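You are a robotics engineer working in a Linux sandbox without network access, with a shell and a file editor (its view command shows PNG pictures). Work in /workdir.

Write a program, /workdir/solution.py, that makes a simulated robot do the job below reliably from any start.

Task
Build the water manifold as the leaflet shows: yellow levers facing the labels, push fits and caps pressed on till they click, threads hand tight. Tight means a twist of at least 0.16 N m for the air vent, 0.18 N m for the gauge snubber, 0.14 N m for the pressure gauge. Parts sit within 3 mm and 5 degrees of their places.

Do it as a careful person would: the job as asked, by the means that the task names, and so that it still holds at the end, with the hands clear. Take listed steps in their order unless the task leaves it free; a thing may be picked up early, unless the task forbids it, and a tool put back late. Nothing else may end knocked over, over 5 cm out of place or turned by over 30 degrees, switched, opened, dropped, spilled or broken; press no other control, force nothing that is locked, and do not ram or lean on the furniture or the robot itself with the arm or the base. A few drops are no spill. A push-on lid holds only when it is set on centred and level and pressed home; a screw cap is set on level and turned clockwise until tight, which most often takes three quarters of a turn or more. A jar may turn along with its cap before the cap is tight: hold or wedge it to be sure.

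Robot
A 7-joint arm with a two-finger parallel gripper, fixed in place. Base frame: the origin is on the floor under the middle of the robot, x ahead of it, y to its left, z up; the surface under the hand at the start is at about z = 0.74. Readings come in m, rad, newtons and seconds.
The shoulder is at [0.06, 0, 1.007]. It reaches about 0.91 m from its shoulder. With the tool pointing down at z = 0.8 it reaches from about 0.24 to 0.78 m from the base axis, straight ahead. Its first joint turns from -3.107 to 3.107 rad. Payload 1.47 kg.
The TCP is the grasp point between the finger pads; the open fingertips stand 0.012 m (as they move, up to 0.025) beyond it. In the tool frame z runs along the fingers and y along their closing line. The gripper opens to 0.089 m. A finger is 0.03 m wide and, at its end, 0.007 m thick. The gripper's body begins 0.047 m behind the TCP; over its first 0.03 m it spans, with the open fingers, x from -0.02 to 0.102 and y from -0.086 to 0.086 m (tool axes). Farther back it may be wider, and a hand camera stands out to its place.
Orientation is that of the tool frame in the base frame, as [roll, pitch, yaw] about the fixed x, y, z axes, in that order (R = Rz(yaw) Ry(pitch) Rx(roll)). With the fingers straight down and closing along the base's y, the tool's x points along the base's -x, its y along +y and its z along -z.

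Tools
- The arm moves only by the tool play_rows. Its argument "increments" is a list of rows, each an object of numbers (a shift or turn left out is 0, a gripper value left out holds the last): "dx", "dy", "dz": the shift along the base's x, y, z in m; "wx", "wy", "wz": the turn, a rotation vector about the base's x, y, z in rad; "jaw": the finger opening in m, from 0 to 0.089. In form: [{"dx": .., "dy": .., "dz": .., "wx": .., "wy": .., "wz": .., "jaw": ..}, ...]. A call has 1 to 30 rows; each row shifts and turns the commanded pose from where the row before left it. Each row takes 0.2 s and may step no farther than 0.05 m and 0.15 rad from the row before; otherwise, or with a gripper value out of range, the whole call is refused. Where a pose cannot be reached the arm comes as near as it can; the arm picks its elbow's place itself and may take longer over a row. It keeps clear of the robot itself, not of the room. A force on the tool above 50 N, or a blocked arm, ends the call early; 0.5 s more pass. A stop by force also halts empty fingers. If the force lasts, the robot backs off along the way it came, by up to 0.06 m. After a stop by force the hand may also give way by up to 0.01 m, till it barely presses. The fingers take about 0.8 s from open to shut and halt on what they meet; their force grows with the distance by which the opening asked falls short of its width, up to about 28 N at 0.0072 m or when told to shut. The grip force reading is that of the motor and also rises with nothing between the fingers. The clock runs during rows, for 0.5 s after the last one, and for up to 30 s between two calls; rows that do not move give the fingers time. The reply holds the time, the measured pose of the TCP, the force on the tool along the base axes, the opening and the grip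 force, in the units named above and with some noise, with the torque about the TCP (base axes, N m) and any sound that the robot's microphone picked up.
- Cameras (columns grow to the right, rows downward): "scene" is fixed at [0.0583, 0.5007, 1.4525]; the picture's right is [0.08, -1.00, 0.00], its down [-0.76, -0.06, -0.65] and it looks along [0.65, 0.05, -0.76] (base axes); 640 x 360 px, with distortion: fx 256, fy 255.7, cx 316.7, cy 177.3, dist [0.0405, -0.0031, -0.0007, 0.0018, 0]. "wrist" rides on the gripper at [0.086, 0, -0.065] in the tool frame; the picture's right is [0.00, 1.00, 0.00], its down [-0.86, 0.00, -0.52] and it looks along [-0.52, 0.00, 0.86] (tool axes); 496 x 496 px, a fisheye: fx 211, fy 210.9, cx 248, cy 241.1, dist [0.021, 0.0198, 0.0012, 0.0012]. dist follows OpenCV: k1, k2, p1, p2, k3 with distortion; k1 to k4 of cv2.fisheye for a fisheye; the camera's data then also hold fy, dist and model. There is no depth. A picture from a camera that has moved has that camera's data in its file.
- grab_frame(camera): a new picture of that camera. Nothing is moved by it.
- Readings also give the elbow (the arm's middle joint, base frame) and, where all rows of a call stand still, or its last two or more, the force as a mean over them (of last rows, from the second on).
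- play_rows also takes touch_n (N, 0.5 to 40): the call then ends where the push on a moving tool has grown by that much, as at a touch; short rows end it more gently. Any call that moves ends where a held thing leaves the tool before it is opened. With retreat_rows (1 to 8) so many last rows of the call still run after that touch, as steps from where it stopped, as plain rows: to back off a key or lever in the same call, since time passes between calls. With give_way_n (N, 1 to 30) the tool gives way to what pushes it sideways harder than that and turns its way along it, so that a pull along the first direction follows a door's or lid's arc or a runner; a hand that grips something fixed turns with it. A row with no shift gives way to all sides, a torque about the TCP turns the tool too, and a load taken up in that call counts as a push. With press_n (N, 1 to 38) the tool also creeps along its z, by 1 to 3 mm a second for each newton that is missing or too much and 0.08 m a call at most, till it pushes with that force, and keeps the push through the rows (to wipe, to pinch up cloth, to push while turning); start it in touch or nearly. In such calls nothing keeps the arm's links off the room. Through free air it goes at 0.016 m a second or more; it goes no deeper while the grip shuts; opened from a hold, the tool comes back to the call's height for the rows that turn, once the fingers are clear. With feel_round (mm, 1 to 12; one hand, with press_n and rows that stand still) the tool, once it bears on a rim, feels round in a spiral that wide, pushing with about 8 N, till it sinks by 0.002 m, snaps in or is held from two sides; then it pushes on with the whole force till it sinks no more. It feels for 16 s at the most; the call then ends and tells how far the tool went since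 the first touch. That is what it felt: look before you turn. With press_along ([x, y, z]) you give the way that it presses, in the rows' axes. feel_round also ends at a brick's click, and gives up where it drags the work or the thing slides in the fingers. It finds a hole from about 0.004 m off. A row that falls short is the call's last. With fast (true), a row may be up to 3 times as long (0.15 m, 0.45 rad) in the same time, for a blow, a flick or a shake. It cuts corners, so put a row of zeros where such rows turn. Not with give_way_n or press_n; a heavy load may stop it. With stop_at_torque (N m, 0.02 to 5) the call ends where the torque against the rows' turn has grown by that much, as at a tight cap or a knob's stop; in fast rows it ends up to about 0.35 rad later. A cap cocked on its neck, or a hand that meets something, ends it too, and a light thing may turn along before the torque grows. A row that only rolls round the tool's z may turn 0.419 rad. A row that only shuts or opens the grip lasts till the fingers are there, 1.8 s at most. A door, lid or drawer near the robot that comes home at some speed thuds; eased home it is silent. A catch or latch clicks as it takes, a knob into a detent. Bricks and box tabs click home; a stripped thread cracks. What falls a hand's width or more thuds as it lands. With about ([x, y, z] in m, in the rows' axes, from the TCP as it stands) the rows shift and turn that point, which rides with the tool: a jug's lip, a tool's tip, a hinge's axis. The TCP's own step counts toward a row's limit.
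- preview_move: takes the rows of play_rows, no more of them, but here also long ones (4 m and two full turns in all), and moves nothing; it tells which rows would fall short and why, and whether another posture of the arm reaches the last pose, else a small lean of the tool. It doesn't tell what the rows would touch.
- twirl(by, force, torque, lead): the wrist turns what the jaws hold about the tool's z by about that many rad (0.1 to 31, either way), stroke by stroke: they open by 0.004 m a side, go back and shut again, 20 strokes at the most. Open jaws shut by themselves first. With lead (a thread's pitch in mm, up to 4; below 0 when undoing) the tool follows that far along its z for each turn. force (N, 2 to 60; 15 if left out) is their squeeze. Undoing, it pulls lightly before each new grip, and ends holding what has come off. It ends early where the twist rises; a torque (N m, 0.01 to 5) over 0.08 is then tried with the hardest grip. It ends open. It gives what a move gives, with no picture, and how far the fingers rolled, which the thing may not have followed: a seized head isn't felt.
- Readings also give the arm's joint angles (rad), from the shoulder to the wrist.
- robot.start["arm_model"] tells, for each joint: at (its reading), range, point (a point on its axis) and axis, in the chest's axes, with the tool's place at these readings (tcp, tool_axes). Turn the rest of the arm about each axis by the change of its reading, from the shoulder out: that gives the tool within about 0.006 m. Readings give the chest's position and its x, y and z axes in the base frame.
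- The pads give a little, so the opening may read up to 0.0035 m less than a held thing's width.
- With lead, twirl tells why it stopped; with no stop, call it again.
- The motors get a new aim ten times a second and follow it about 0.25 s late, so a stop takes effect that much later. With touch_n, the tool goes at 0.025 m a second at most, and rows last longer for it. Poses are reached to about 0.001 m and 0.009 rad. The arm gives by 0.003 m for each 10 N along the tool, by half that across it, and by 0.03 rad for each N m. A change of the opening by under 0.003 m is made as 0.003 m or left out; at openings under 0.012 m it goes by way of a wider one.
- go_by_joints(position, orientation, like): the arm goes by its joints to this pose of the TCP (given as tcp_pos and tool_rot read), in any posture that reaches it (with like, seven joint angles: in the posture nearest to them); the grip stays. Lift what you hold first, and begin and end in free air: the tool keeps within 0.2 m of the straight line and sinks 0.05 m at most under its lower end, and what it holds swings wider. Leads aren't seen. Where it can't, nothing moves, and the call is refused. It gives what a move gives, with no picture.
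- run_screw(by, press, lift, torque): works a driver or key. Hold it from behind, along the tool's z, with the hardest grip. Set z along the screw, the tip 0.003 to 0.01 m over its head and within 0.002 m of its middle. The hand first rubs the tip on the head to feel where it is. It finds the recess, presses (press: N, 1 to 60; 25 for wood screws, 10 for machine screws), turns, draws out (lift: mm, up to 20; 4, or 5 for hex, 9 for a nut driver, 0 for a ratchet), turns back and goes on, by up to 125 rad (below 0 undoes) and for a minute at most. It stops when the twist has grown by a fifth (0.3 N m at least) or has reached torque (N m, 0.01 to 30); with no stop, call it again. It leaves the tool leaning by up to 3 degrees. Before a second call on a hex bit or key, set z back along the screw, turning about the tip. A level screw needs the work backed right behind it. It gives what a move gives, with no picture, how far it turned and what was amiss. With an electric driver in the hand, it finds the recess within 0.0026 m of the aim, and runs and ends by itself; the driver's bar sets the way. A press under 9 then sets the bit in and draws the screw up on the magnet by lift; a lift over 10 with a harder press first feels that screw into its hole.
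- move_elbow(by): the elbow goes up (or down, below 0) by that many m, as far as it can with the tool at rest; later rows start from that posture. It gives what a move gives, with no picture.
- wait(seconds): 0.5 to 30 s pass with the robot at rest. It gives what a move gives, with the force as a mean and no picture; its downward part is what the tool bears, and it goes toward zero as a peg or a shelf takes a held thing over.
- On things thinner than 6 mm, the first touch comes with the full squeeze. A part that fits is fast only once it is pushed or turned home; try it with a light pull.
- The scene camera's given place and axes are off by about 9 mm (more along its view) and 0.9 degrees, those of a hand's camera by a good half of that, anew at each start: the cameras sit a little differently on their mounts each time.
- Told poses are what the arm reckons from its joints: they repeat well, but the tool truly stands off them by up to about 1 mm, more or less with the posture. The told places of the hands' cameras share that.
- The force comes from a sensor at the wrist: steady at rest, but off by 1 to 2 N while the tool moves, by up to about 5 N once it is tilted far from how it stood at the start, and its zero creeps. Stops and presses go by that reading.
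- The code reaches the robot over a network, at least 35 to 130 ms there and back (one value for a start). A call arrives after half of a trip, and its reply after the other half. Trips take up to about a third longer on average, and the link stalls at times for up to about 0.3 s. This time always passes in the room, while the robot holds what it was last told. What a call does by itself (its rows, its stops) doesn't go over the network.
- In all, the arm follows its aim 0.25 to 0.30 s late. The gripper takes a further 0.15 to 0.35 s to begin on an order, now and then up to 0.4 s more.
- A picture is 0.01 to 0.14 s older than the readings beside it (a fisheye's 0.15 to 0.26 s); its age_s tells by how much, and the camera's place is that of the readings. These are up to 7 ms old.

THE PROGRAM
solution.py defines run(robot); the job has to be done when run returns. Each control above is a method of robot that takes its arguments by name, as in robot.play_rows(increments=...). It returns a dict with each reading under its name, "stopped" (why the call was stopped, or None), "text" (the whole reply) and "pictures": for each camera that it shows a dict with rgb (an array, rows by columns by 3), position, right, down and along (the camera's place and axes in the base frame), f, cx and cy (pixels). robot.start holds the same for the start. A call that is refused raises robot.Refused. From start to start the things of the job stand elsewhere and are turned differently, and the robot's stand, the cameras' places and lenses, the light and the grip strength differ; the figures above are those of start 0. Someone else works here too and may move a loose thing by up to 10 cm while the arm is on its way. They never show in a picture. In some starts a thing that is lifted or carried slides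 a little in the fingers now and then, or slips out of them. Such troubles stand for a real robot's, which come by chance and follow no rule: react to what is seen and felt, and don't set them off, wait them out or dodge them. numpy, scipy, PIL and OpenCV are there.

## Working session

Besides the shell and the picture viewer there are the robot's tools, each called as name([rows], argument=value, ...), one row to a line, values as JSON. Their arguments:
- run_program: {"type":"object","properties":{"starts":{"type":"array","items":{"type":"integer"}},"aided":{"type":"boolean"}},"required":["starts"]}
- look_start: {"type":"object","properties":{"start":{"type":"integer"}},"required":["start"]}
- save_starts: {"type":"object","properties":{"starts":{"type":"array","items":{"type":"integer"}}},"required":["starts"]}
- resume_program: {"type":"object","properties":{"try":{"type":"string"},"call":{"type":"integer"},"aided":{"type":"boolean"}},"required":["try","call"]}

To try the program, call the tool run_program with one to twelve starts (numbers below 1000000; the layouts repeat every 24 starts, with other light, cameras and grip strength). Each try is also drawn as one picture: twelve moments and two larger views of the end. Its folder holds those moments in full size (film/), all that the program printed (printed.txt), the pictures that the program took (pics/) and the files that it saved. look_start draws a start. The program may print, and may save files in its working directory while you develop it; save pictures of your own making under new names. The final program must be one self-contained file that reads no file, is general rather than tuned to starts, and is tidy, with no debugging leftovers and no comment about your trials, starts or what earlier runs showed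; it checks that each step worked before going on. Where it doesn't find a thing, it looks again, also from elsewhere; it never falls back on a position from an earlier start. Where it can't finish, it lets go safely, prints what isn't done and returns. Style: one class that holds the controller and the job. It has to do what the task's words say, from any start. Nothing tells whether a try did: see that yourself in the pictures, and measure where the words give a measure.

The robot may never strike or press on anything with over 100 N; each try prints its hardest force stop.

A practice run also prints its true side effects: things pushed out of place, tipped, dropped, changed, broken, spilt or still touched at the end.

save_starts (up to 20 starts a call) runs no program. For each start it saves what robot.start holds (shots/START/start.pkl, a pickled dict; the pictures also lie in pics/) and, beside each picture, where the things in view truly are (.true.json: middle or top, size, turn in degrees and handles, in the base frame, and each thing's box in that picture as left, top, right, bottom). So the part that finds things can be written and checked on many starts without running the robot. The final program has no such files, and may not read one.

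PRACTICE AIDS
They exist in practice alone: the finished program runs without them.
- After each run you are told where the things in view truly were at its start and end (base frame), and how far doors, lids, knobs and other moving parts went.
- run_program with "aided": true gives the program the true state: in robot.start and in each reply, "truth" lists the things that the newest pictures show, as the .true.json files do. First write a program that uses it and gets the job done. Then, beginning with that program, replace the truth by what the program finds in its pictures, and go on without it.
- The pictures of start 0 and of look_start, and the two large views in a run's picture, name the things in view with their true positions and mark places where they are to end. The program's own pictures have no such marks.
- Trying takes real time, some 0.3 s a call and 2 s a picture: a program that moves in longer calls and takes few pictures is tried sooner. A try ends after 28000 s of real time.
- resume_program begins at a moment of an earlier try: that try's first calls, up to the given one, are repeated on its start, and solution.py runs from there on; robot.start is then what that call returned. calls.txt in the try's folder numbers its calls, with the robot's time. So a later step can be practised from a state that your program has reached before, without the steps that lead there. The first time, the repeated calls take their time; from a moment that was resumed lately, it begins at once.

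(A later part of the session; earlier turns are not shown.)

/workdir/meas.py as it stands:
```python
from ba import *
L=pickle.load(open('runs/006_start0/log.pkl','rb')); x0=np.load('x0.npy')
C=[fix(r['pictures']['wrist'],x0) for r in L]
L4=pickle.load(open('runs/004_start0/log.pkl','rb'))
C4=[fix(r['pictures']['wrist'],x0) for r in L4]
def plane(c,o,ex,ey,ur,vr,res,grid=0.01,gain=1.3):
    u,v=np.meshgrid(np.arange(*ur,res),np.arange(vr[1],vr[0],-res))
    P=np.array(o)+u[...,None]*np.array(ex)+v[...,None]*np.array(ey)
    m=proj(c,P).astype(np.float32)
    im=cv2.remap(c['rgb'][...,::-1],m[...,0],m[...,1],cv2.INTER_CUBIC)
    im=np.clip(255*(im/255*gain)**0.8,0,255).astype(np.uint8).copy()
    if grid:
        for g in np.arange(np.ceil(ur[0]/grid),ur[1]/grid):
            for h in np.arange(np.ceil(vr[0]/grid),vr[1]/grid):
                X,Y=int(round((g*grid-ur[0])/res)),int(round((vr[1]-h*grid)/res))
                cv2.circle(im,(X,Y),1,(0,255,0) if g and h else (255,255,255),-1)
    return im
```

```bash
cd /workdir; d=$(ls -d runs/* | tail -1); echo $d; head -12 $d/printed.txt | cut -c1-250; python3 - $d <<'E'
from meas import *
L=pickle.load(open(sys.argv[1]+'/log.pkl','rb'))
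ims=[]
for i,r in enumerate(L[:4]):
    if i==1: continue
    c=r['pictures']['scene']; p=np.array(r['tcp_pos']);R=Rot.from_euler('xyz',r['tool_rot']).as_matrix()
    ims.append(plane(c,p,R[:,0 if i<2 else 1],-R[:,2],(-0.12,0.13),(-0.04,0.3),0.0004,gain=1.8))
cv2.imwrite('v/a.png',np.hstack(ims))
E
```

```text
runs/010_start0
ik [ 0.6   0.18  0.    1.58 -0.    1.38 -0.17] 8.975040664312876e-05
grip e[-0.3  0.1  0.6] 28.1 [0.5264, 0.3189, 0.7735] base z 0.6 F [0.1, -0.6, 0.3] T [0.06, 0.04, 0.01] 0.0288 27.2 []
hover e[0.1 0.3 0. ] 33.3 [0.7396, 0.3198, 0.8485] base z 75.0 F [0.2, -0.1, -0.5] T [-0.03, 0.04, 0.01] 0.0288 27.8 []
touch e[-0.6  1.2  0.3] 35.9 [0.7389, 0.3207, 0.836] base z 62.5 F [0.0, 1.1, 1.0] T [-0.03, 0.02, 0.03] 0.0288 28.3 ["stopped in row 10: the force on the tool changed by as much as was asked; the commanded pose now lies on the row's line, as far al"
down e[-0.6  1.2  1. ] 36.7 [0.7389, 0.3207, 0.836] base z 62.5 F [0.4, 2.6, 0.7] T [-0.02, -0.03, -0.02] 0.0288 27.9 []
[0.0]
turn 0 e[-0.1  0.7  1.4] 39.7 [0.7354, 0.3288, 0.836] base z 62.5 F [-1.0, -0.3, 0.1] T [0.08, 0.03, 0.0] 0.0288 28.3 []
[0.01]
turn 1 e[-0.9  0.9  0.8] 48.1 [0.7346, 0.329, 0.8351] base z 61.6 F [-4.2, -0.5, 0.1] T [0.0, 0.1, 0.01] 0.0288 27.8 []
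[0.03]
turn 2 e[-0.6  0.9  0.9] 57.9 [0.7349, 0.329, 0.8348] base z 61.3 F [-3.6, -0.6, 0.4] T [0.1, 0.03, 0.03] 0.0288 27.9 []
[0.01]
```

View /workdir/v/a.png

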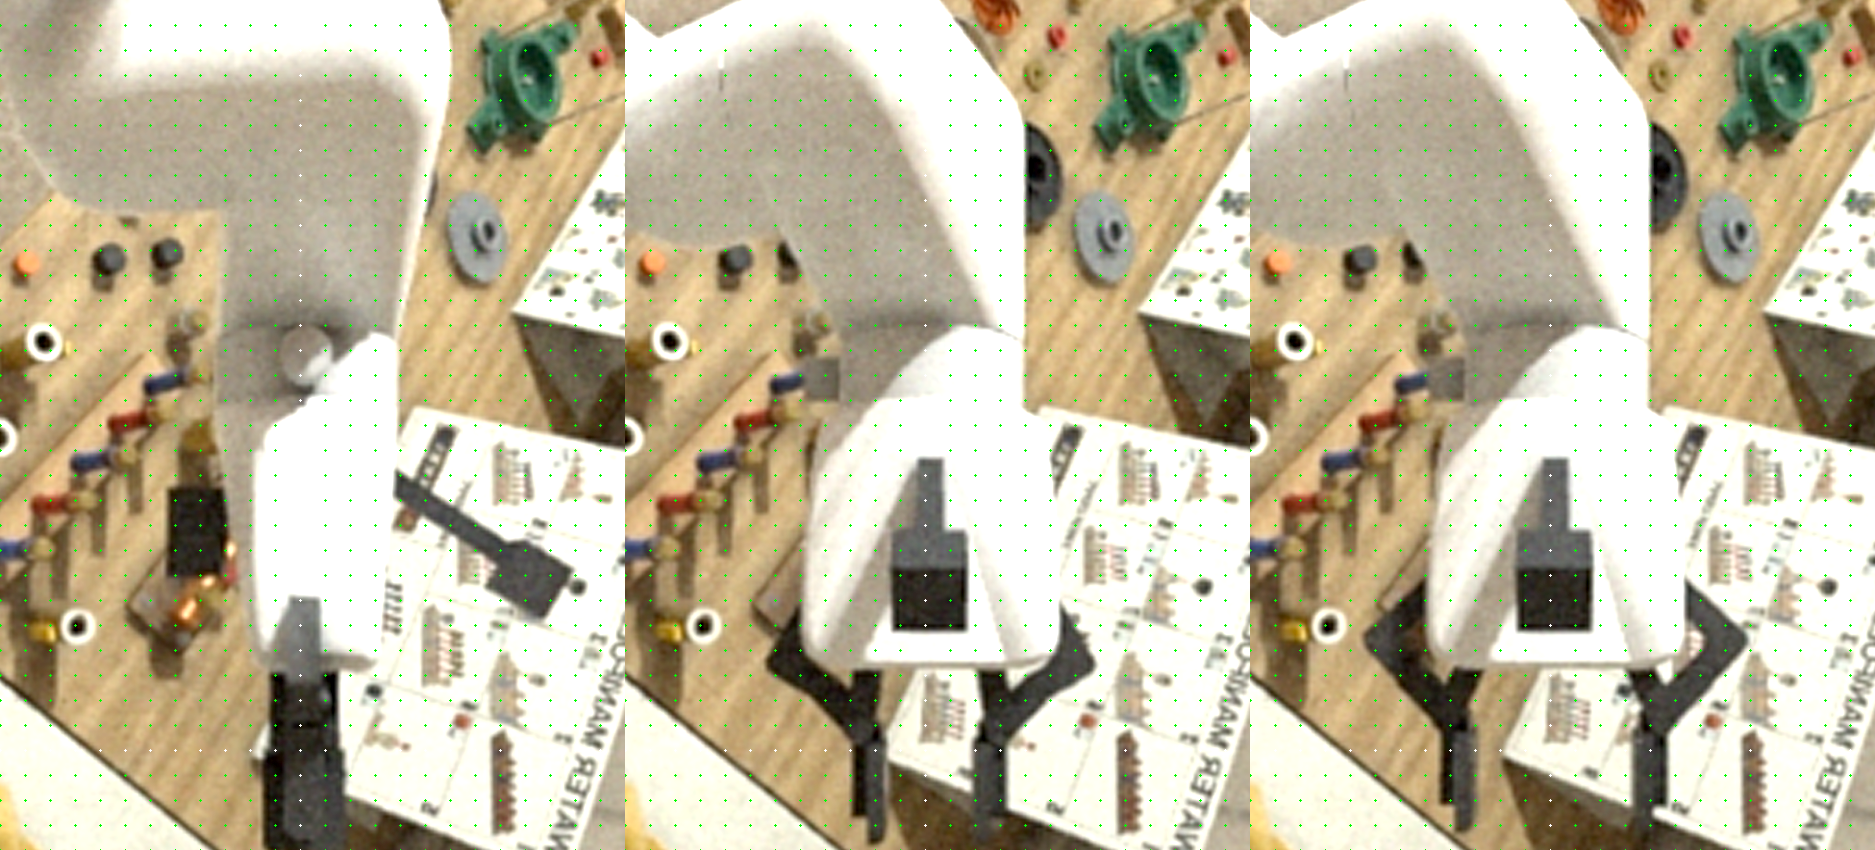

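```bash
cd /workdir; ls; ls runs shots; wc -l *.py; cat base.py
```

```text
ba.py
ba2.py
base.py
cam.py
fit.py
fit1.py
leaf.npz
meas.py
pics
runs
shots
showlog.py
solution.py
start0
tr.py
v
x0.npy
runs:
002_start1
003_start0
004_start0
005_start0
006_start0
007_start0
008_start0
009_start0
010_start0

shots:
0
1
10
11
2
3
4
5
6
7
8
9
   71 ba.py
   34 ba2.py
  115 base.py
   32 cam.py
   46 fit.py
   23 fit1.py
   17 meas.py
    6 showlog.py
  144 solution.py
    4 tr.py
  492 total
import numpy as np, pickle
from scipy.spatial.transform import Rotation as Rot
def pose(r): return np.array(r['tcp_pos']), Rot.from_euler('xyz', r['tool_rot']).as_matrix()
def down(yaw): return Rot.from_euler('z',yaw).as_matrix()@np.diag([-1.,1,-1])
def hand(psi,th=0.):
    return Rot.from_euler('z',psi).as_matrix()@Rot.from_euler('y',-th).as_matrix()@np.diag([1.,-1,-1])
class Arm:
    def __init__(s,st):
        m=st['arm_model']; A=np.array(st['chest axes']).T; o=np.array(st['chest position'])
        s.at=np.array(m['at']); s.rng=np.array(m['range']); s.pt=np.array(m['point'])+o; s.ax=np.array(m['axis']); s.ax/=np.linalg.norm(s.ax,axis=1)[:,None]
        s.tcp=np.array(m['tcp'])+o; s.R=np.array(m['tool_axes']).T
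    def fk(s,q):
        R=np.eye(3);t=np.zeros(3);P=[];A=[]
        Rs=Rot.from_rotvec(s.ax*(np.array(q)-s.at)[:,None]).as_matrix()
        for i in range(7):
            P.append(R@s.pt[i]+t);A.append(R@s.ax[i])
            t=t+R@(s.pt[i]-Rs[i]@s.pt[i]);R=R@Rs[i]
        return R@s.tcp+t,R@s.R,np.array(P),np.array(A)
    def ik(s,p,R):
        az=np.arctan2(p[1],p[0]-0.06); yaw=np.arctan2(R[1,1],R[0,1])-np.pi/2
        q=np.array([az,0.3,0,1.5,0,1.2,(az-yaw)%(2*np.pi)-np.pi])
        for it in range(60):
            t,Rq,P,A=s.fk(q)
            e=np.r_[p-t,0.3*Rot.from_matrix(R@Rq.T).as_rotvec()]
            if np.linalg.norm(e)<1e-4: break
            J=np.r_[np.cross(A,t-P).T,0.3*A.T]; J[:,2]=0
            q=np.clip(q+J.T@np.linalg.solve(J@J.T+1e-3*np.eye(6),e),s.rng[:,0]+.03,s.rng[:,1]-.03)
        return q,np.linalg.norm(e)
class Base:
    def __init__(s,robot):
        s.robot=robot; s.r=robot.start; s.p,s.R=pose(s.r); s.arm=Arm(robot.start); s.log=[]
    def rows(s,rows,**k):
        s.r=s.robot.play_rows(increments=rows,**k)
        for w in rows:
            s.p=s.p+[w.get(a,0) for a in ('dx','dy','dz')]; s.R=Rot.from_rotvec([w.get(a,0) for a in ('wx','wy','wz')]).as_matrix()@s.R
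        if s.r['stopped'] or k or np.linalg.norm(s.p-s.r['tcp_pos'])>0.0025 or Rot.from_matrix(s.R@pose(s.r)[1].T).magnitude()>0.015: s.p,s.R=pose(s.r)
        return s.r
    def go(s,p,R,jaw=None,step=0.04,**k):
        p0,R0=s.p,s.R
        d=np.array(p)-p0; w=Rot.from_matrix(R@R0.T).as_rotvec()
        n=int(max(np.linalg.norm(d)/step,np.linalg.norm(w)/0.14))+1
        row=dict(zip(('dx','dy','dz','wx','wy','wz'),map(float,np.r_[d,w]/n)))
        if jaw is not None: row['jaw']=jaw
        while n>0:
            s.rows([row]*min(n,30),**k); n-=30
            if s.r['stopped']: break
        s.show(p,R)
    def show(s,p,R):
        p1,R1=pose(s.r)
        print(np.round(p,4),'err mm',np.round((p1-p)*1e3,1),'mrad',np.round(Rot.from_matrix(R1@R.T).as_rotvec()*1e3),s.r['stopped'],s.r['joint angles'])
    def jgo(s,p,R):
        q,e=s.arm.ik(np.array(p),R)
        s.r=s.robot.go_by_joints(position=list(map(float,p)),orientation=list(map(float,Rot.from_matrix(R).as_euler('xyz'))),like=list(map(float,q)))
        s.p,s.R=np.array(p,float),R
        print('ik',np.round(q,2),e); s.show(p,R)
    def pic(s):
        s.r=s.robot.wait(seconds=0.5); r=s.robot.grab_frame(camera='wrist'); s.log.append({**s.r,**r}); return r
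    def save(s): pickle.dump(s.log,open('log.pkl','wb'))
D=np.radians
def tip(gap): return np.interp(gap,[0,.012,.025,.04,.06,.089],[.0245,.0253,.0254,.0243,.0212,.0123])
class Exp(Base):
    def show(s,p,R): pass
    def st(s,tag=''):
        r=s.r; extra=[l for l in r['text'].split('\n') if l.split(':')[0] not in ('t','mean force','stops so far','tcp_pos','tool_rot','ft_force','wrist_torque','finger_gap','gripper_force','joint angles','elbow','chest position','chest axes',"joints allow a turn about the tool's z of")]
        print(tag,r['t'],r['tcp_pos'],'base z %.1f'%((r['tcp_pos'][2]-s.off[2]-.74)*1e3),'F',r['ft_force'],'T',r['wrist_torque'],r['finger_gap'],r['gripper_force'],[e[:130] for e in extra])
    def pick(s,xy,z0,dia,low,psi,th,safe=0.92):
        """low: height of the lowest finger corner above the part's base"""
        R=hand(psi,th); t=tip(dia)
        fw=np.array([np.cos(psi),np.sin(psi),0])
        s.off=np.array([0,0,low+t*np.cos(th)+0.0145*abs(np.sin(th))])-fw*(t-0.010)*np.sin(th)
        p=np.array([*xy,z0])+s.off
        s.go([*s.p[:2],max(safe,s.p[2])],s.R)
        s.go([*p[:2],safe],R,jaw=dia+0.014)
        s.go(p+[0,0,0.02],R); s.go(p,R,step=0.005); s.rows([{}])
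        s.rows([{'jaw':0.0}]); s.st('grip')
        s.off=np.array(s.r['tcp_pos'])-[*xy,z0]; s.psi=psi; s.th=th
        s.go([*p[:2],safe],R)
    def at(s,xy,z,psi,**k):
        Rz=Rot.from_euler('z',psi-s.psi).as_matrix(); s.off=Rz@s.off; s.psi=psi
        s.go(np.array([*xy,z])+s.off,hand(psi,s.th),**k)
    def turn(s,a,n,**k):
        about=[-s.off[0],-s.off[1],0.0]
        z=k.pop('dz',0.)
        y0=pose(s.r)[1]
        s.r=s.robot.play_rows(increments=[{'wz':float(a/n),'dz':z/n}]*n,about=list(map(float,about)),**k)
        s.p,s.R=pose(s.r); d=Rot.from_matrix(s.R@y0.T).as_rotvec()[2]
        s.off=Rot.from_euler('z',d).as_matrix()@s.off; s.psi+=d
        return d
class Exp2(Exp):
    def rows(s,rows,**k):
        s.r=s.robot.play_rows(increments=rows,**k)
        P=[s.p];Rs=[s.R]
        for w in rows:
            P.append(P[-1]+[w.get(a,0) for a in ('dx','dy','dz')]); Rs.append(Rot.from_rotvec([w.get(a,0) for a in ('wx','wy','wz')]).as_matrix()@Rs[-1])
        s.p,s.R=P[-1].copy(),Rs[-1]
        if s.r['stopped'] and 'stop_at_torque' in k:
            p,R=pose(s.r); d=Rot.from_matrix(R@s.R.T).as_rotvec()[2]; Rz=Rot.from_euler('z',d).as_matrix()
            s.R=Rz@s.R; s.p=s.axis+Rz@(s.p-s.axis)
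        if s.r['stopped'] or 'press_n' in k: s.p[2]=s.r['tcp_pos'][2]-s.r['ft_force'][2]*0.00028
        if 'feel_round' in k: s.p[:2]=s.r['tcp_pos'][:2]
        return s.r
    def st(s,tag=''):
        Exp.st(s,tag+' e'+str(np.round((s.r['tcp_pos']-s.p)*1e3,1)))
    def turn(s,xy,a,n,dz=0.,**k):
        s.axis=np.array([*xy,0]); rows=[]; p=s.p; Rz=Rot.from_euler('z',a/n).as_matrix(); R0=s.R
        for i in range(n):
            q=s.axis+Rz@(p-s.axis)+[0,0,dz/n]; rows.append(dict(dx=float(q[0]-p[0]),dy=float(q[1]-p[1]),dz=dz/n,wz=float(a/n))); p=q
        s.rows(rows,**k)
        d=Rot.from_matrix(s.R@R0.T).as_rotvec()[2]
        s.off=Rot.from_euler('z',d).as_matrix()@s.off; s.psi+=d
        return d
    def look(s,xy,psi,z=0.9):
        s.go([*s.p[:2],z+0.02],s.R)
        for a in (0,0.8):
            s.go([xy[0],xy[1],z],hand(psi+a,D(25))); s.pic()
```

```bash
cd /workdir; cat cam.py ba.py ba2.py fit.py meas.py
```

```text
import numpy as np, cv2, json
def rays(c, uv):
    uv=np.asarray(uv,float).reshape(-1,1,2)
    K=np.array([[c['f'],0,c['cx']],[0,c.get('fy',c['f']),c['cy']],[0,0,1.]])
    D=np.array(c['dist'],float)
    if c['model']=='fisheye':
        x=(uv[:,0,0]-c['cx'])/c['f']; y=(uv[:,0,1]-c['cy'])/c['fy']
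        td=np.hypot(x,y)+1e-12; t=td.copy()
        for _ in range(20):
            t2=t*t
            t=t-(t*(1+t2*(D[0]+t2*(D[1]+t2*(D[2]+t2*D[3]))))-td)/(1+t2*(3*D[0]+t2*(5*D[1]+t2*(7*D[2]+9*t2*D[3]))))
        d=np.stack([np.sin(t)*x/td,np.sin(t)*y/td,np.cos(t)],1)
    else:
        n=cv2.undistortPoints(uv,K,D)[:,0]
        d=np.c_[n,np.ones(len(n))]; d/=np.linalg.norm(d,axis=1)[:,None]
    return d@np.array([c['right'],c['down'],c['along']])
def onz(c,uv,z):
    d=rays(c,uv); p=np.array(c['position'])
    return p+d*((z-p[2])/d[:,2])[:,None]
def proj(c,P):
    P=np.asarray(P,float); sh=P.shape[:-1]
    q=(P.reshape(-1,3)-np.array(c['position']))@np.array([c['right'],c['down'],c['along']]).T
    D=np.array(c['dist'],float)
    if c['model']=='fisheye':
        r=np.hypot(q[:,0],q[:,1])+1e-12; t=np.arctan2(r,q[:,2]); t2=t*t
        s=t*(1+t2*(D[0]+t2*(D[1]+t2*(D[2]+t2*D[3]))))/r
        x,y=q[:,0]*s,q[:,1]*s
    else:
        a,b=q[:,0]/q[:,2],q[:,1]/q[:,2]; r2=a*a+b*b
        k=1+r2*(D[0]+r2*(D[1]+r2*D[4]))
        x=a*k+2*D[2]*a*b+D[3]*(r2+2*a*a); y=b*k+D[2]*(r2+2*b*b)+2*D[3]*a*b
    return np.stack([x*c['f']+c['cx'],y*c['fy']+c['cy']],1).reshape(*sh,2)
import pickle,sys,time
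from cam import *
from scipy.spatial.transform import Rotation as Rot
from scipy.optimize import least_squares
def axes(c): return np.array([c['right'],c['down'],c['along']])
def fix(c,x):
    A=axes(c); d=dict(c)
    d['position']=np.array(c['position'])+x[:3]@A
    B=Rot.from_rotvec(x[3:6]).as_matrix()@A
    d['right'],d['down'],d['along']=B
    return d
def hand_mask(c,uv):
    return (uv[...,1]<380)&~((uv[...,1]>270)&(abs(uv[...,0]-c['cx'])>55))&(np.hypot(uv[...,0]-c['cx'],uv[...,1]-c['cy'])<238)&(uv[...,1]>2)&(uv[...,0]>2)&(uv[...,0]<493)
def ortho(c,ctr,half,res,z):
    g=np.arange(-half,half,res); X,Y=np.meshgrid(ctr[0]+g,ctr[1]-g)
    P=np.dstack([X,Y,np.full_like(X,z)]); m=proj(c,P).astype(np.float32)
    return cv2.remap(c['rgb'],m[...,0],m[...,1],cv2.INTER_CUBIC),m,hand_mask(c,m)
def matches(C,ctr,x):
    O=[]
    for c in C:
        im,m,ok=ortho(fix(c,x),ctr,0.28,0.0009,0.745)
        g=np.log(cv2.cvtColor(im,cv2.COLOR_RGB2GRAY).astype(np.float32)+12)
        g=cv2.GaussianBlur(g,(0,0),0.8)-cv2.GaussianBlur(g,(0,0),6)
        O.append((g,m,cv2.erode(ok.astype(np.uint8),np.ones((25,25)))))
    M=[]
    for i in range(len(C)):
        for j in range(i+1,len(C)):
            a,ma,oa=O[i];b,mb,ob=O[j]
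            pts=cv2.goodFeaturesToTrack(a,250,0.002,10,mask=oa&ob,blockSize=7)
            if pts is None: continue
            for u,v in pts[:,0].astype(int):
                h,s=9,16
                if min(u,v)<h+s or max(u,v)>=len(a)-h-s: continue
                r=cv2.matchTemplate(b[v-h-s:v+h+s+1,u-h-s:u+h+s+1],a[v-h:v+h+1,u-h:u+h+1],cv2.TM_CCOEFF_NORMED)
                _,mx,_,(p,q)=cv2.minMaxLoc(r)
                if mx<0.8 or not(0<p<2*s and 0<q<2*s): continue
                w=r[q-1:q+2,p-1:p+2]
                gx,gy=(w[1,2]-w[1,0])/2,(w[2,1]-w[0,1])/2
                H=np.array([[w[1,2]+w[1,0]-2*w[1,1],(w[2,2]+w[0,0]-w[0,2]-w[2,0])/4],[0,w[2,1]+w[0,1]-2*w[1,1]]]);H[1,0]=H[0,1]
                if np.linalg.eigvalsh(-H)[0]<0.02: continue
                d=-np.linalg.solve(H,[gx,gy])
                uv=cv2.getRectSubPix(mb[...,0].copy(),(1,1),(float(u+p-s+d[0]),float(v+q-s+d[1])))[0,0],cv2.getRectSubPix(mb[...,1].copy(),(1,1),(float(u+p-s+d[0]),float(v+q-s+d[1])))[0,0]
                M.append((i,j,*ma[v,u],*uv))
    return np.array(M)
def solve(C,M,x0):
    I,J=M[:,0].astype(int),M[:,1].astype(int)
    c0=dict(C[0]);c0['right'],c0['down'],c0['along']=np.eye(3)
    da,db=rays(c0,M[:,2:4]),rays(c0,M[:,4:6])
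    def res(x,full=False):
        F=[fix(c,x) for c in C]; P=np.array([f['position'] for f in F]);A=np.array([axes(f) for f in F])
        a=np.einsum('ni,nij->nj',da,A[I]);b=np.einsum('ni,nij->nj',db,A[J])
        n=np.cross(a,b); nn=np.linalg.norm(n,axis=1); t=P[J]-P[I]
        s=np.einsum('ni,ni->n',np.cross(t,b),n)/nn**2
        e=np.einsum('ni,ni->n',t,n)/nn
        if full: return e,P[I]+a*s[:,None]
        return np.r_[e*1e3,x[:3]/0.005*0.3,x[3:]/0.01*0.3]
    x=x0
    for fs in (2,0.7,0.3):
        r=least_squares(res,x,loss='cauchy',f_scale=fs,x_scale=1e-3); x=r.x
    return x,res(x,True)
if __name__=='__main__':
    L=pickle.load(open(sys.argv[1],'rb')); CC=[r['pictures']['wrist'] for r in L]
    for sel in (range(14),[0,2,4,5,6,7,8,9],[0,5,6,8,9],[1,3,10,11,12,13]):
        C=[CC[i] for i in sel]; x=np.zeros(6)
        for it in range(2):
            t=time.time();M=matches(C,(0.56,0.40),x)
            x,(e,P)=solve(C,M,x); ok=abs(e)<5e-4
            h,b=np.histogram(P[ok,2],np.arange(0.73,0.77,0.001))
            print(len(M),ok.sum(),np.round(x*1e3,2),np.median(abs(e))*1e3,time.time()-t)
        print(h)
        if len(C)==14: np.save('x0.npy',x)
from ba import *
def solve2(C,M,x0,free=False,intr=False):
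    I,J=M[:,0].astype(int),M[:,1].astype(int)
    c0=dict(C[0]);c0['right'],c0['down'],c0['along']=np.eye(3)
    N=len(C)
    def res(x,full=False):
        c1=dict(c0)
        if intr:
            c1['f']+=x[-4]*200;c1['fy']+=x[-4]*200;c1['cx']+=x[-3]*200;c1['cy']+=x[-2]*200;c1['dist']=c0['dist']+[x[-1],0,0,0]
        da,db=rays(c1,M[:,2:4]),rays(c1,M[:,4:6])
        F=[fix(c,x[:6]+(x[6+6*k:12+6*k] if free else 0)) for k,c in enumerate(C)]; P=np.array([f['position'] for f in F]);A=np.array([axes(f) for f in F])
        a=np.einsum('ni,nij->nj',da,A[I]);b=np.einsum('ni,nij->nj',db,A[J])
        n=np.cross(a,b); nn=np.linalg.norm(n,axis=1); t=P[J]-P[I]
        s=np.einsum('ni,ni->n',np.cross(t,b),n)/nn**2
        u=np.einsum('ni,ni->n',np.cross(t,a),n)/nn**2
        e=np.einsum('ni,ni->n',t,n)/nn/np.hypot(s,u)*211
        if full: return e,P[I]+a*s[:,None]
        pr=np.r_[x[:3]/0.005,x[3:6]/0.01]
        if free: pr=np.r_[pr,(x[6:6+6*N].reshape(-1,6)/[.0005,.0005,.0005,.002,.002,.002]).ravel()]
        return np.r_[np.sign(e)*np.sqrt(np.log1p((e/fs)**2)),pr]
    x=np.r_[x0[:6],np.zeros(6*N*free+4*intr)]
    for fs in (1.5,0.5):
        r=least_squares(res,x,x_scale=1e-3,max_nfev=12); x=r.x
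    return x,res(x,True)
if __name__=='__main__':
    np.set_printoptions(suppress=True,linewidth=200)
    L=pickle.load(open(sys.argv[1],'rb')); CC=[r['pictures']['wrist'] for r in L]
    C=CC[:14];M=matches(C,(0.56,0.40),np.zeros(6))
    for free,intr in((0,0),(0,1),(1,0)):
        x,(e,P)=solve2(C,M,np.zeros(6),free,intr); ok=abs(e)<.5
        print(len(M),ok.sum(),np.round(x[:6]*1e3,2),np.median(abs(e)),x[-4:]*[200,200,200,1] if intr else '')
        print(np.histogram(P[ok,2],np.arange(0.73,0.77,0.001))[0])
        if free: print(np.round(x[6:].reshape(-1,6)*1e3,1))
        if not free and not intr: np.save('x0.npy',x)
from meas import *
from scipy.optimize import minimize
from scipy.ndimage import map_coordinates
MM=1e-3
def logim(c):
    if 'log' not in c:
        l=np.log(cv2.GaussianBlur(c['rgb'].astype(np.float32),(0,0),0.6)+8)
        m=l.mean(2,keepdims=True); c['log']=np.dstack([m,(l-m)*2.0])
    return c['log']
def outline(shape,eye):
    sh=np.array(shape,float)*MM
    a0=np.arctan2(eye[1],eye[0]); P=[];T=[]
    for r,z0,z1 in sh:
        n=int(r*2*np.pi/0.0015)
        a=a0+np.arange(n)*2*np.pi/n
        for z in (z0,z1):
            P.append(np.c_[r*np.cos(a),r*np.sin(a),np.full(n,z)]);T.append(np.c_[-np.sin(a),np.cos(a),np.zeros(n)])
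        z=np.arange(z0+0.00075,z1,0.0015)
        for s in (-1,1):
            b=a0+s*np.arccos(min(1,r/np.hypot(*eye[:2])))
            P.append(np.c_[np.full(len(z),r*np.cos(b)),np.full(len(z),r*np.sin(b)),z]);T.append(np.tile([0,0,1.],(len(z),1)))
    P=np.vstack(P);T=np.vstack(T)
    d=eye-P;d/=np.linalg.norm(d,axis=1)[:,None]
    Q=P[:,None]+d[:,None]*np.geomspace(0.0008,0.06,14)[:,None]
    rr=np.hypot(Q[...,0],Q[...,1])[...,None];zz=Q[...,2:3]
    hid=((rr<sh[:,0]-2e-4)&(zz>sh[:,1]-1e-5)&(zz<sh[:,2])).any((1,2))
    return P[~hid],T[~hid]
def edge(c,P,T):
    u=proj(c,P);t=proj(c,P+T*1e-4)-u;t/=np.linalg.norm(t,axis=1)[:,None];n=t[:,::-1]*[1,-1]
    L=logim(c); f=lambda w:np.stack([map_coordinates(L[...,k],w.T[::-1],order=1) for k in range(4)],1)
    g=np.linalg.norm(f(u+.7*n)-f(u-.7*n),axis=1)
    return g/(g+0.3)*hand_mask(c,u),u
def score(shape,p,cams):
    s=0;n=0
    for c in cams:
        P,T=outline(shape,c['position']-p); e,u=edge(c,P+p,T); s+=e.sum();n+=hand_mask(c,u).sum()
    return s/max(n,1)
def draw(shape,p,c,h=0.05,S=260):
    P,T=outline(shape,c['position']-p); u=proj(c,P+p); m=(u.max(0)+u.min(0))/2; w=(u.max(0)-u.min(0)).max()*0.7+4
    k=S/2/w; A=np.array([[k,0,S/2-k*m[0]],[0,k,S/2-k*m[1]]])
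    im=cv2.warpAffine(c['rgb'][...,::-1],A,(S,S),flags=cv2.INTER_CUBIC); im=np.clip(255*(im/255*1.4)**.8,0,255).astype(np.uint8)
    for q in u@A[:,:2].T+A[:,2]: cv2.circle(im,tuple(np.round(q).astype(int)),1,(0,255,0),-1)
    return im
def near(p,n=12):
    A=C+C4[4:12]; s=[np.linalg.norm(c['position']-p)+(0 if hand_mask(c,proj(c,np.array([p,p+[0,0,.04]]))).all() else 9) for c in A]
    return [A[i] for i in np.argsort(s)[:n] if s[i]<5]
from ba import *
L=pickle.load(open('runs/006_start0/log.pkl','rb')); x0=np.load('x0.npy')
C=[fix(r['pictures']['wrist'],x0) for r in L]
L4=pickle.load(open('runs/004_start0/log.pkl','rb'))
C4=[fix(r['pictures']['wrist'],x0) for r in L4]
def plane(c,o,ex,ey,ur,vr,res,grid=0.01,gain=1.3):
    u,v=np.meshgrid(np.arange(*ur,res),np.arange(vr[1],vr[0],-res))
    P=np.array(o)+u[...,None]*np.array(ex)+v[...,None]*np.array(ey)
    m=proj(c,P).astype(np.float32)
    im=cv2.remap(c['rgb'][...,::-1],m[...,0],m[...,1],cv2.INTER_CUBIC)
    im=np.clip(255*(im/255*gain)**0.8,0,255).astype(np.uint8).copy()
    if grid:
        for g in np.arange(np.ceil(ur[0]/grid),ur[1]/grid):
            for h in np.arange(np.ceil(vr[0]/grid),vr[1]/grid):
                X,Y=int(round((g*grid-ur[0])/res)),int(round((vr[1]-h*grid)/res))
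                cv2.circle(im,(X,Y),1,(0,255,0) if g and h else (255,255,255),-1)
    return im
```

View /workdir/start0/pics/000_scene.png

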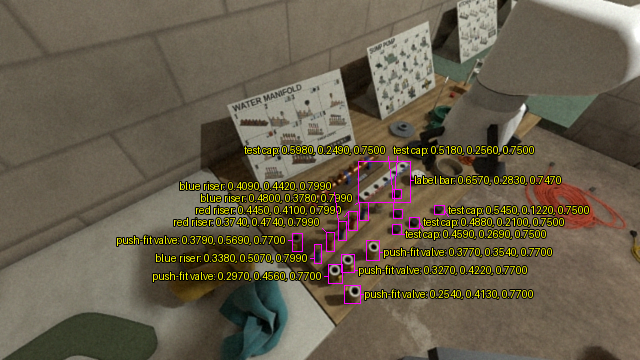

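View /workdir/start0/pics/000_wrist.png

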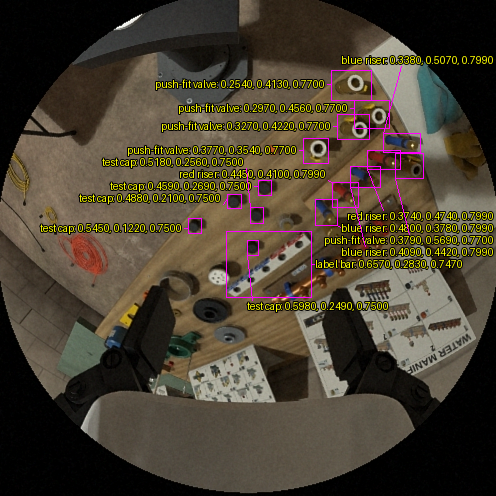

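```bash
cd /workdir; tail -30 solution.py; ls runs/010_start0 runs/010_start0/* | head -50; cat runs/010_start0/printed.txt | cut -c1-260 | head -70; ls shots/0 shots/0/pics
```

```text
            s.go([xy[0],xy[1],z],hand(psi+a,D(25))); s.pic()
def run(robot):
    b=Exp2(robot)
    c=robot.start['pictures']['scene']; al=c['along']; z=-c['right']
    p=c['position']+0.38*al+0.08*z
    for y in (al,np.cross(al,z)):
        for sg in (1,):
            R=np.c_[np.cross(sg*y,z),sg*y,z]
            b.r=robot.go_by_joints(position=list(map(float,p)),orientation=list(map(float,Rot.from_matrix(R).as_euler('xyz')))); b.p,b.R=p.copy(),R
            for jaw in (0.035,0.065):
                b.rows([{'jaw':jaw}]); w=robot.wait(seconds=.5); b.log.append({**w,**robot.grab_frame(camera='scene')})
    b.jgo([0.5,0.3,1.05],hand(D(44)))
    b.pick((0.533,0.3177),0.74,0.0285,0.004,D(-10),D(25))
    port=(0.7418,0.3258); mid=D(25)
    b.at(port,0.87,mid+D(45)); b.at(port,0.815,mid+D(45)); b.st('hover')
    b.at(port,0.79,mid+D(45),step=0.002,touch_n=5); b.st('touch')
    b.at(port,0.8015,mid+D(45),step=0.002); b.st('down')
    for i in range(15):
        T=[]
        for j in range(6 if i>5 else 1):
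            if i>5: b.turn(port,-D(15),3,dz=-0.00006)
            else: b.turn(port,-D(90),12,dz=-0.00036)
            T.append(b.r['wrist_torque'][2])
            if 'sound' in b.r['text'] or b.r['stopped']: b.st('!!')
        print(T); b.st('turn %d'%i)
        if max(T)>0.3: break
        b.rows([{'jaw':0.038}])
        b.turn(port,D(90),12); b.rows([{'jaw':0}])
    b.rows([{'jaw':0.045}]); b.st('open'); b.go(b.p+[0,0,0.02],b.R); b.pic()
    b.save()
runs/010_start0/calls.txt
runs/010_start0/film.png
runs/010_start0/log.pkl
runs/010_start0/printed.txt
runs/010_start0/solution.py

runs/010_start0:
calls.txt
film
film.png
log.pkl
pics
printed.txt
solution.py

runs/010_start0/film:
00_0s.png
01_8s.png
02_16s.png
03_33s.png
04_45s.png
05_64s.png
06_77s.png
07_96s.png
08_108s.png
09_128s.png
10_143s.png
11_164s.png

runs/010_start0/pics:
000_scene.json
000_scene.png
000_wrist.json
000_wrist.png
005_scene.json
005_scene.png
008_scene.json
008_scene.png
012_scene.json
012_scene.png
015_scene.json
015_scene.png
128_wrist.json
128_wrist.png
ik [ 0.6   0.18  0.    1.58 -0.    1.38 -0.17] 8.975040664312876e-05
grip e[-0.3  0.1  0.6] 28.1 [0.5264, 0.3189, 0.7735] base z 0.6 F [0.1, -0.6, 0.3] T [0.06, 0.04, 0.01] 0.0288 27.2 []
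hover e[0.1 0.3 0. ] 33.3 [0.7396, 0.3198, 0.8485] base z 75.0 F [0.2, -0.1, -0.5] T [-0.03, 0.04, 0.01] 0.0288 27.8 []
touch e[-0.6  1.2  0.3] 35.9 [0.7389, 0.3207, 0.836] base z 62.5 F [0.0, 1.1, 1.0] T [-0.03, 0.02, 0.03] 0.0288 28.3 ["stopped in row 10: the force on the tool changed by as much as was asked; the commanded pose now lies on the row's line, as far al"]
down e[-0.6  1.2  1. ] 36.7 [0.7389, 0.3207, 0.836] base z 62.5 F [0.4, 2.6, 0.7] T [-0.02, -0.03, -0.02] 0.0288 27.9 []
[0.0]
turn 0 e[-0.1  0.7  1.4] 39.7 [0.7354, 0.3288, 0.836] base z 62.5 F [-1.0, -0.3, 0.1] T [0.08, 0.03, 0.0] 0.0288 28.3 []
[0.01]
turn 1 e[-0.9  0.9  0.8] 48.1 [0.7346, 0.329, 0.8351] base z 61.6 F [-4.2, -0.5, 0.1] T [0.0, 0.1, 0.01] 0.0288 27.8 []
[0.03]
turn 2 e[-0.6  0.9  0.9] 57.9 [0.7349, 0.329, 0.8348] base z 61.3 F [-3.6, -0.6, 0.4] T [0.1, 0.03, 0.03] 0.0288 27.9 []
[0.01]
turn 3 e[-0.9  0.8  1.7] 67.2 [0.7346, 0.3289, 0.8353] base z 61.8 F [0.2, 0.6, 0.1] T [-0.03, 0.16, 0.01] 0.0288 27.8 []
[0.03]
turn 4 e[-1.1  0.9  1.6] 75.7 [0.7344, 0.329, 0.8348] base z 61.3 F [-3.5, -1.4, 0.2] T [0.07, 0.12, 0.03] 0.0288 28.2 []
[0.04]
turn 5 e[-0.8  1.   2.4] 84.0 [0.7347, 0.3291, 0.8352] base z 61.7 F [-4.0, -0.9, 0.4] T [0.05, 0.08, 0.04] 0.0288 28.1 []
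[0.07, 0.05, 0.03, 0.04, 0.04, 0.01]
turn 6 e[-0.7  1.   3.4] 97.5 [0.7348, 0.3291, 0.8359] base z 62.4 F [-1.4, 0.5, 1.5] T [-0.01, 0.02, 0.01] 0.0288 28.2 []
[0.05, 0.04, 0.03, 0.06, 0.06, 0.02]
turn 7 e[-0.8  1.   3.1] 110.0 [0.7347, 0.3291, 0.8352] base z 61.7 F [-0.8, 0.2, 0.0] T [0.04, 0.04, 0.02] 0.0288 28.1 []
[0.04, 0.04, 0.03, 0.04, 0.01, 0.02]
turn 8 e[-1.   0.8  3.2] 123.0 [0.7345, 0.3289, 0.835] base z 61.5 F [-4.2, -1.4, 0.1] T [0.03, 0.01, 0.02] 0.0288 27.6 []
[0.0, 0.03, 0.04, 0.04, 0.04, 0.03]
turn 9 e[-1.2  1.1  3.7] 136.3 [0.7343, 0.3292, 0.8351] base z 61.6 F [-3.6, -1.9, 0.5] T [0.05, 0.03, 0.03] 0.0288 27.7 []
[-0.01, 0.03, 0.02, 0.03, 0.02, 0.02]
turn 10 e[-0.9  0.9  4.1] 148.7 [0.7346, 0.329, 0.8351] base z 61.6 F [-0.4, 0.5, 0.4] T [0.05, -0.01, 0.02] 0.0284 27.9 []
[-0.02, 0.04, 0.05, 0.11, 0.28, 0.4]
turn 11 e[-0.9  0.9  4.6] 161.3 [0.7346, 0.329, 0.8353] base z 61.8 F [-1.4, -1.8, 0.2] T [-0.03, 0.01, 0.4] 0.0288 27.9 []
open e[-0.9  1.   4.8] 162.5 [0.7346, 0.3291, 0.8355] base z 62.0 F [-0.3, -0.2, 0.0] T [0.02, -0.04, 0.03] 0.0448 0.0 []
shots/0:
pics
start.pkl

shots/0/pics:
000_scene.json
000_scene.png
000_scene.true.json
000_wrist.json
000_wrist.png
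000_wrist.true.json
```

```bash
cd /workdir; sed -n 20,40p runs/010_start0/calls.txt | cut -c1-300; python3 -c "
import pickle
s=pickle.load(open('shots/0/start.pkl','rb')); print(s.keys()); print(s['arm_model']); print(s['text'][:1500])
"; cat shots/0/pics/000_wrist.true.json | head -40
```

```text
20 26.3 s play_rows
21 28.1 s play_rows
22 29.6 s play_rows
23 32.4 s play_rows
24 33.3 s play_rows
25 35.9 s play_rows
26 36.7 s play_rows
27 39.7 s play_rows
28 40.9 s play_rows
29 43.9 s play_rows
30 45.1 s play_rows
31 48.1 s play_rows
32 49.7 s play_rows
33 52.7 s play_rows
34 54.1 s play_rows
35 57.9 s play_rows
36 59.9 s play_rows
37 62.8 s play_rows
38 64.2 s play_rows
39 67.2 s play_rows
40 68.4 s play_rows
dict_keys(['stopped', 'text', 't', 'tcp_pos', 'tool_rot', 'ft_force', 'wrist_torque', 'finger_gap', 'gripper_force', 'joint angles', 'elbow', 'chest position', 'chest axes', 'pictures', 'arm_model'])
{'at': [0.59551, -0.12793, -0.01588, 1.85022, -0.00209, 1.41895, -2.56127], 'range': [[-3.05433, 3.05433], [-2.02458, 2.05949], [-3.05433, 3.05433], [-0.05236, 3.15905], [-3.05433, 3.05433], [-1.65806, 3.10669], [-3.05433, 3.05433]], 'point': [[0.06, 0.0, 0.0], [0.06, 0.0, 0.0], [0.0291, -0.021, 0.2906], [0.0726, 0.0076, 0.2973], [0.3657, 0.1994, 0.3222], [0.3657, 0.1994, 0.3222], [0.4293, 0.2411, 0.2252]], 'axis': [[0.0, 0.0, 1.0], [-0.5609, 0.8279, 0.0], [-0.1056, -0.0715, 0.9918], [-0.5478, 0.8366, 0.002], [0.8269, 0.5418, -0.1509], [-0.5481, 0.8364, 0.0], [0.0003, 0.0002, -1.0]], 'slides': [False, False, False, False, False, False, False], 'tcp': [0.4293, 0.2411, 0.0754], 'tool_axes': [[-1.0, 0.0002, -0.0003], [0.0002, 1.0, 0.0002], [0.0003, 0.0002, -1.0]]}
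t: 0.0
tcp_pos: [0.4291, 0.2411, 1.0825]
tool_rot: [3.142, 0.0, 3.142]
ft_force: [0.0, 0.0, 0.0]
wrist_torque: [0.0, 0.0, 0.0]
finger_gap: 0.0888
gripper_force: 0.2
joint angles: [0.595, -0.127, -0.016, 1.85, -0.002, 1.419, -2.562]
elbow: [0.0732, 0.0081, 1.3038]
chest position: [0.0001, 0.0, 1.007]
chest axes: [[1.0, 0.0004, 0.0], [-0.0004, 1.0, 0.0], [0.0, 0.0, 1.0]]
{"time_s": 0.0, "things": [{"name": "label bar", "centre": [0.657, 0.283, 0.747], "size": [0.248, 0.032, 0.014], "yaw": -45.0, "tilt": 0, "foot_top_z": [0.74, 0.754], "box": [226, 231, 311, 297]}, {"name": "push-fit valve", "centre": [0.297, 0.456, 0.77], "size": [0.027, 0.036, 0.06], "yaw": -46.0, "tilt": 0, "foot_top_z": [0.74, 0.8], "box": [354, 100, 389, 128]}, {"name": "red riser", "centre": [0.374, 0.474, 0.799], "size": [0.018, 0.018, 0.102], "yaw": -42.0, "tilt": 0, "foot_top_z": [0.748, 0.85], "box": [367, 150, 400, 169]}, {"name": "test cap", "centre": [0.459, 0.269, 0.75], "size": [0.025, 0.025, 0.021], "yaw": 43.0, "tilt": 0, "foot_top_z": [0.74, 0.761], "box": [258, 180, 271, 195]}, {"name": "push-fit valve", "centre": [0.327, 0.422, 0.77], "size": [0.027, 0.036, 0.06], "yaw": -53.0, "tilt": 0, "foot_top_z": [0.74, 0.8], "box": [337, 114, 369, 139]}, {"name": "red riser", "centre": [0.445, 0.41, 0.799], "size": [0.018, 0.018, 0.102], "yaw": -42.0, "tilt": 0, "foot_top_z": [0.748, 0.85], "box": [332, 182, 358, 207]}, {"name": "test cap", "centre": [0.488, 0.21, 0.75], "size": [0.025, 0.025, 0.021], "yaw": 125.0, "tilt": 0, "foot_top_z": [0.74, 0.761], "box": [227, 194, 241, 208]}, {"name": "push-fit valve", "centre": [0.377, 0.354, 0.77], "size": [0.027, 0.036, 0.06], "yaw": 97.0, "tilt": 0, "foot_top_z": [0.74, 0.8], "box": [303, 138, 328, 163]}, {"name": "blue riser", "centre": [0.338, 0.507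, 0.799], "size": [0.018, 0.018, 0.102], "yaw": -42.0, "tilt": 0, "foot_top_z": [0.748, 0.85], "box": [383, 133, 420, 152]}, {"name": "test cap", "centre": [0.545, 0.122, 0.75], "size": [0.025, 0.025, 0.021], "yaw": -48.0, "tilt": 0, "foot_top_z": [0.74, 0.761], "box": [188, 218, 201, 233]}, {"name": "push-fit valve", "centre": [0.254, 0.413, 0.77], "size": [0.027, 0.036, 0.06], "yaw": 166.0, "tilt": 0, "foot_top_z": [0.74, 0.8], "box": [331, 70, 371, 100]}, {"name": "blue riser", "centre": [0.48, 0.378, 0.799], "size": [0.018, 0.018, 0.102], "yaw": -42.0, "tilt": 0, "foot_top_z": [0.748, 0.85], "box": [315, 199, 337, 225]}, {"name": "test cap", "centre": [0.518, 0.256, 0.75], "size": [0.025, 0.025, 0.021], "yaw": 143.0, "tilt": 0, "foot_top_z": [0.74, 0.761], "box": [250, 207, 263, 223]}, {"name": "push-fit valve", "centre": [0.379, 0.569, 0.77], "size": [0.027, 0.036, 0.06], "yaw": -97.0, "tilt": 0, "foot_top_z": [0.74, 0.8], "box": [395, 153, 423, 178]}, {"name": "blue riser", "centre": [0.409, 0.442, 0.799], "size": [0.018, 0.018, 0.102], "yaw": -42.0, "tilt": 0, "foot_top_z": [0.748, 0.85], "box": [350, 166, 380, 187]}, {"name": "test cap", "centre": [0.598, 0.249, 0.75], "size": [0.025, 0.025, 0.021], "yaw": -119.0, "tilt": 0, "foot_top_z": [0.74, 0.761], "box": [247, 240, 258, 255]}]}
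```

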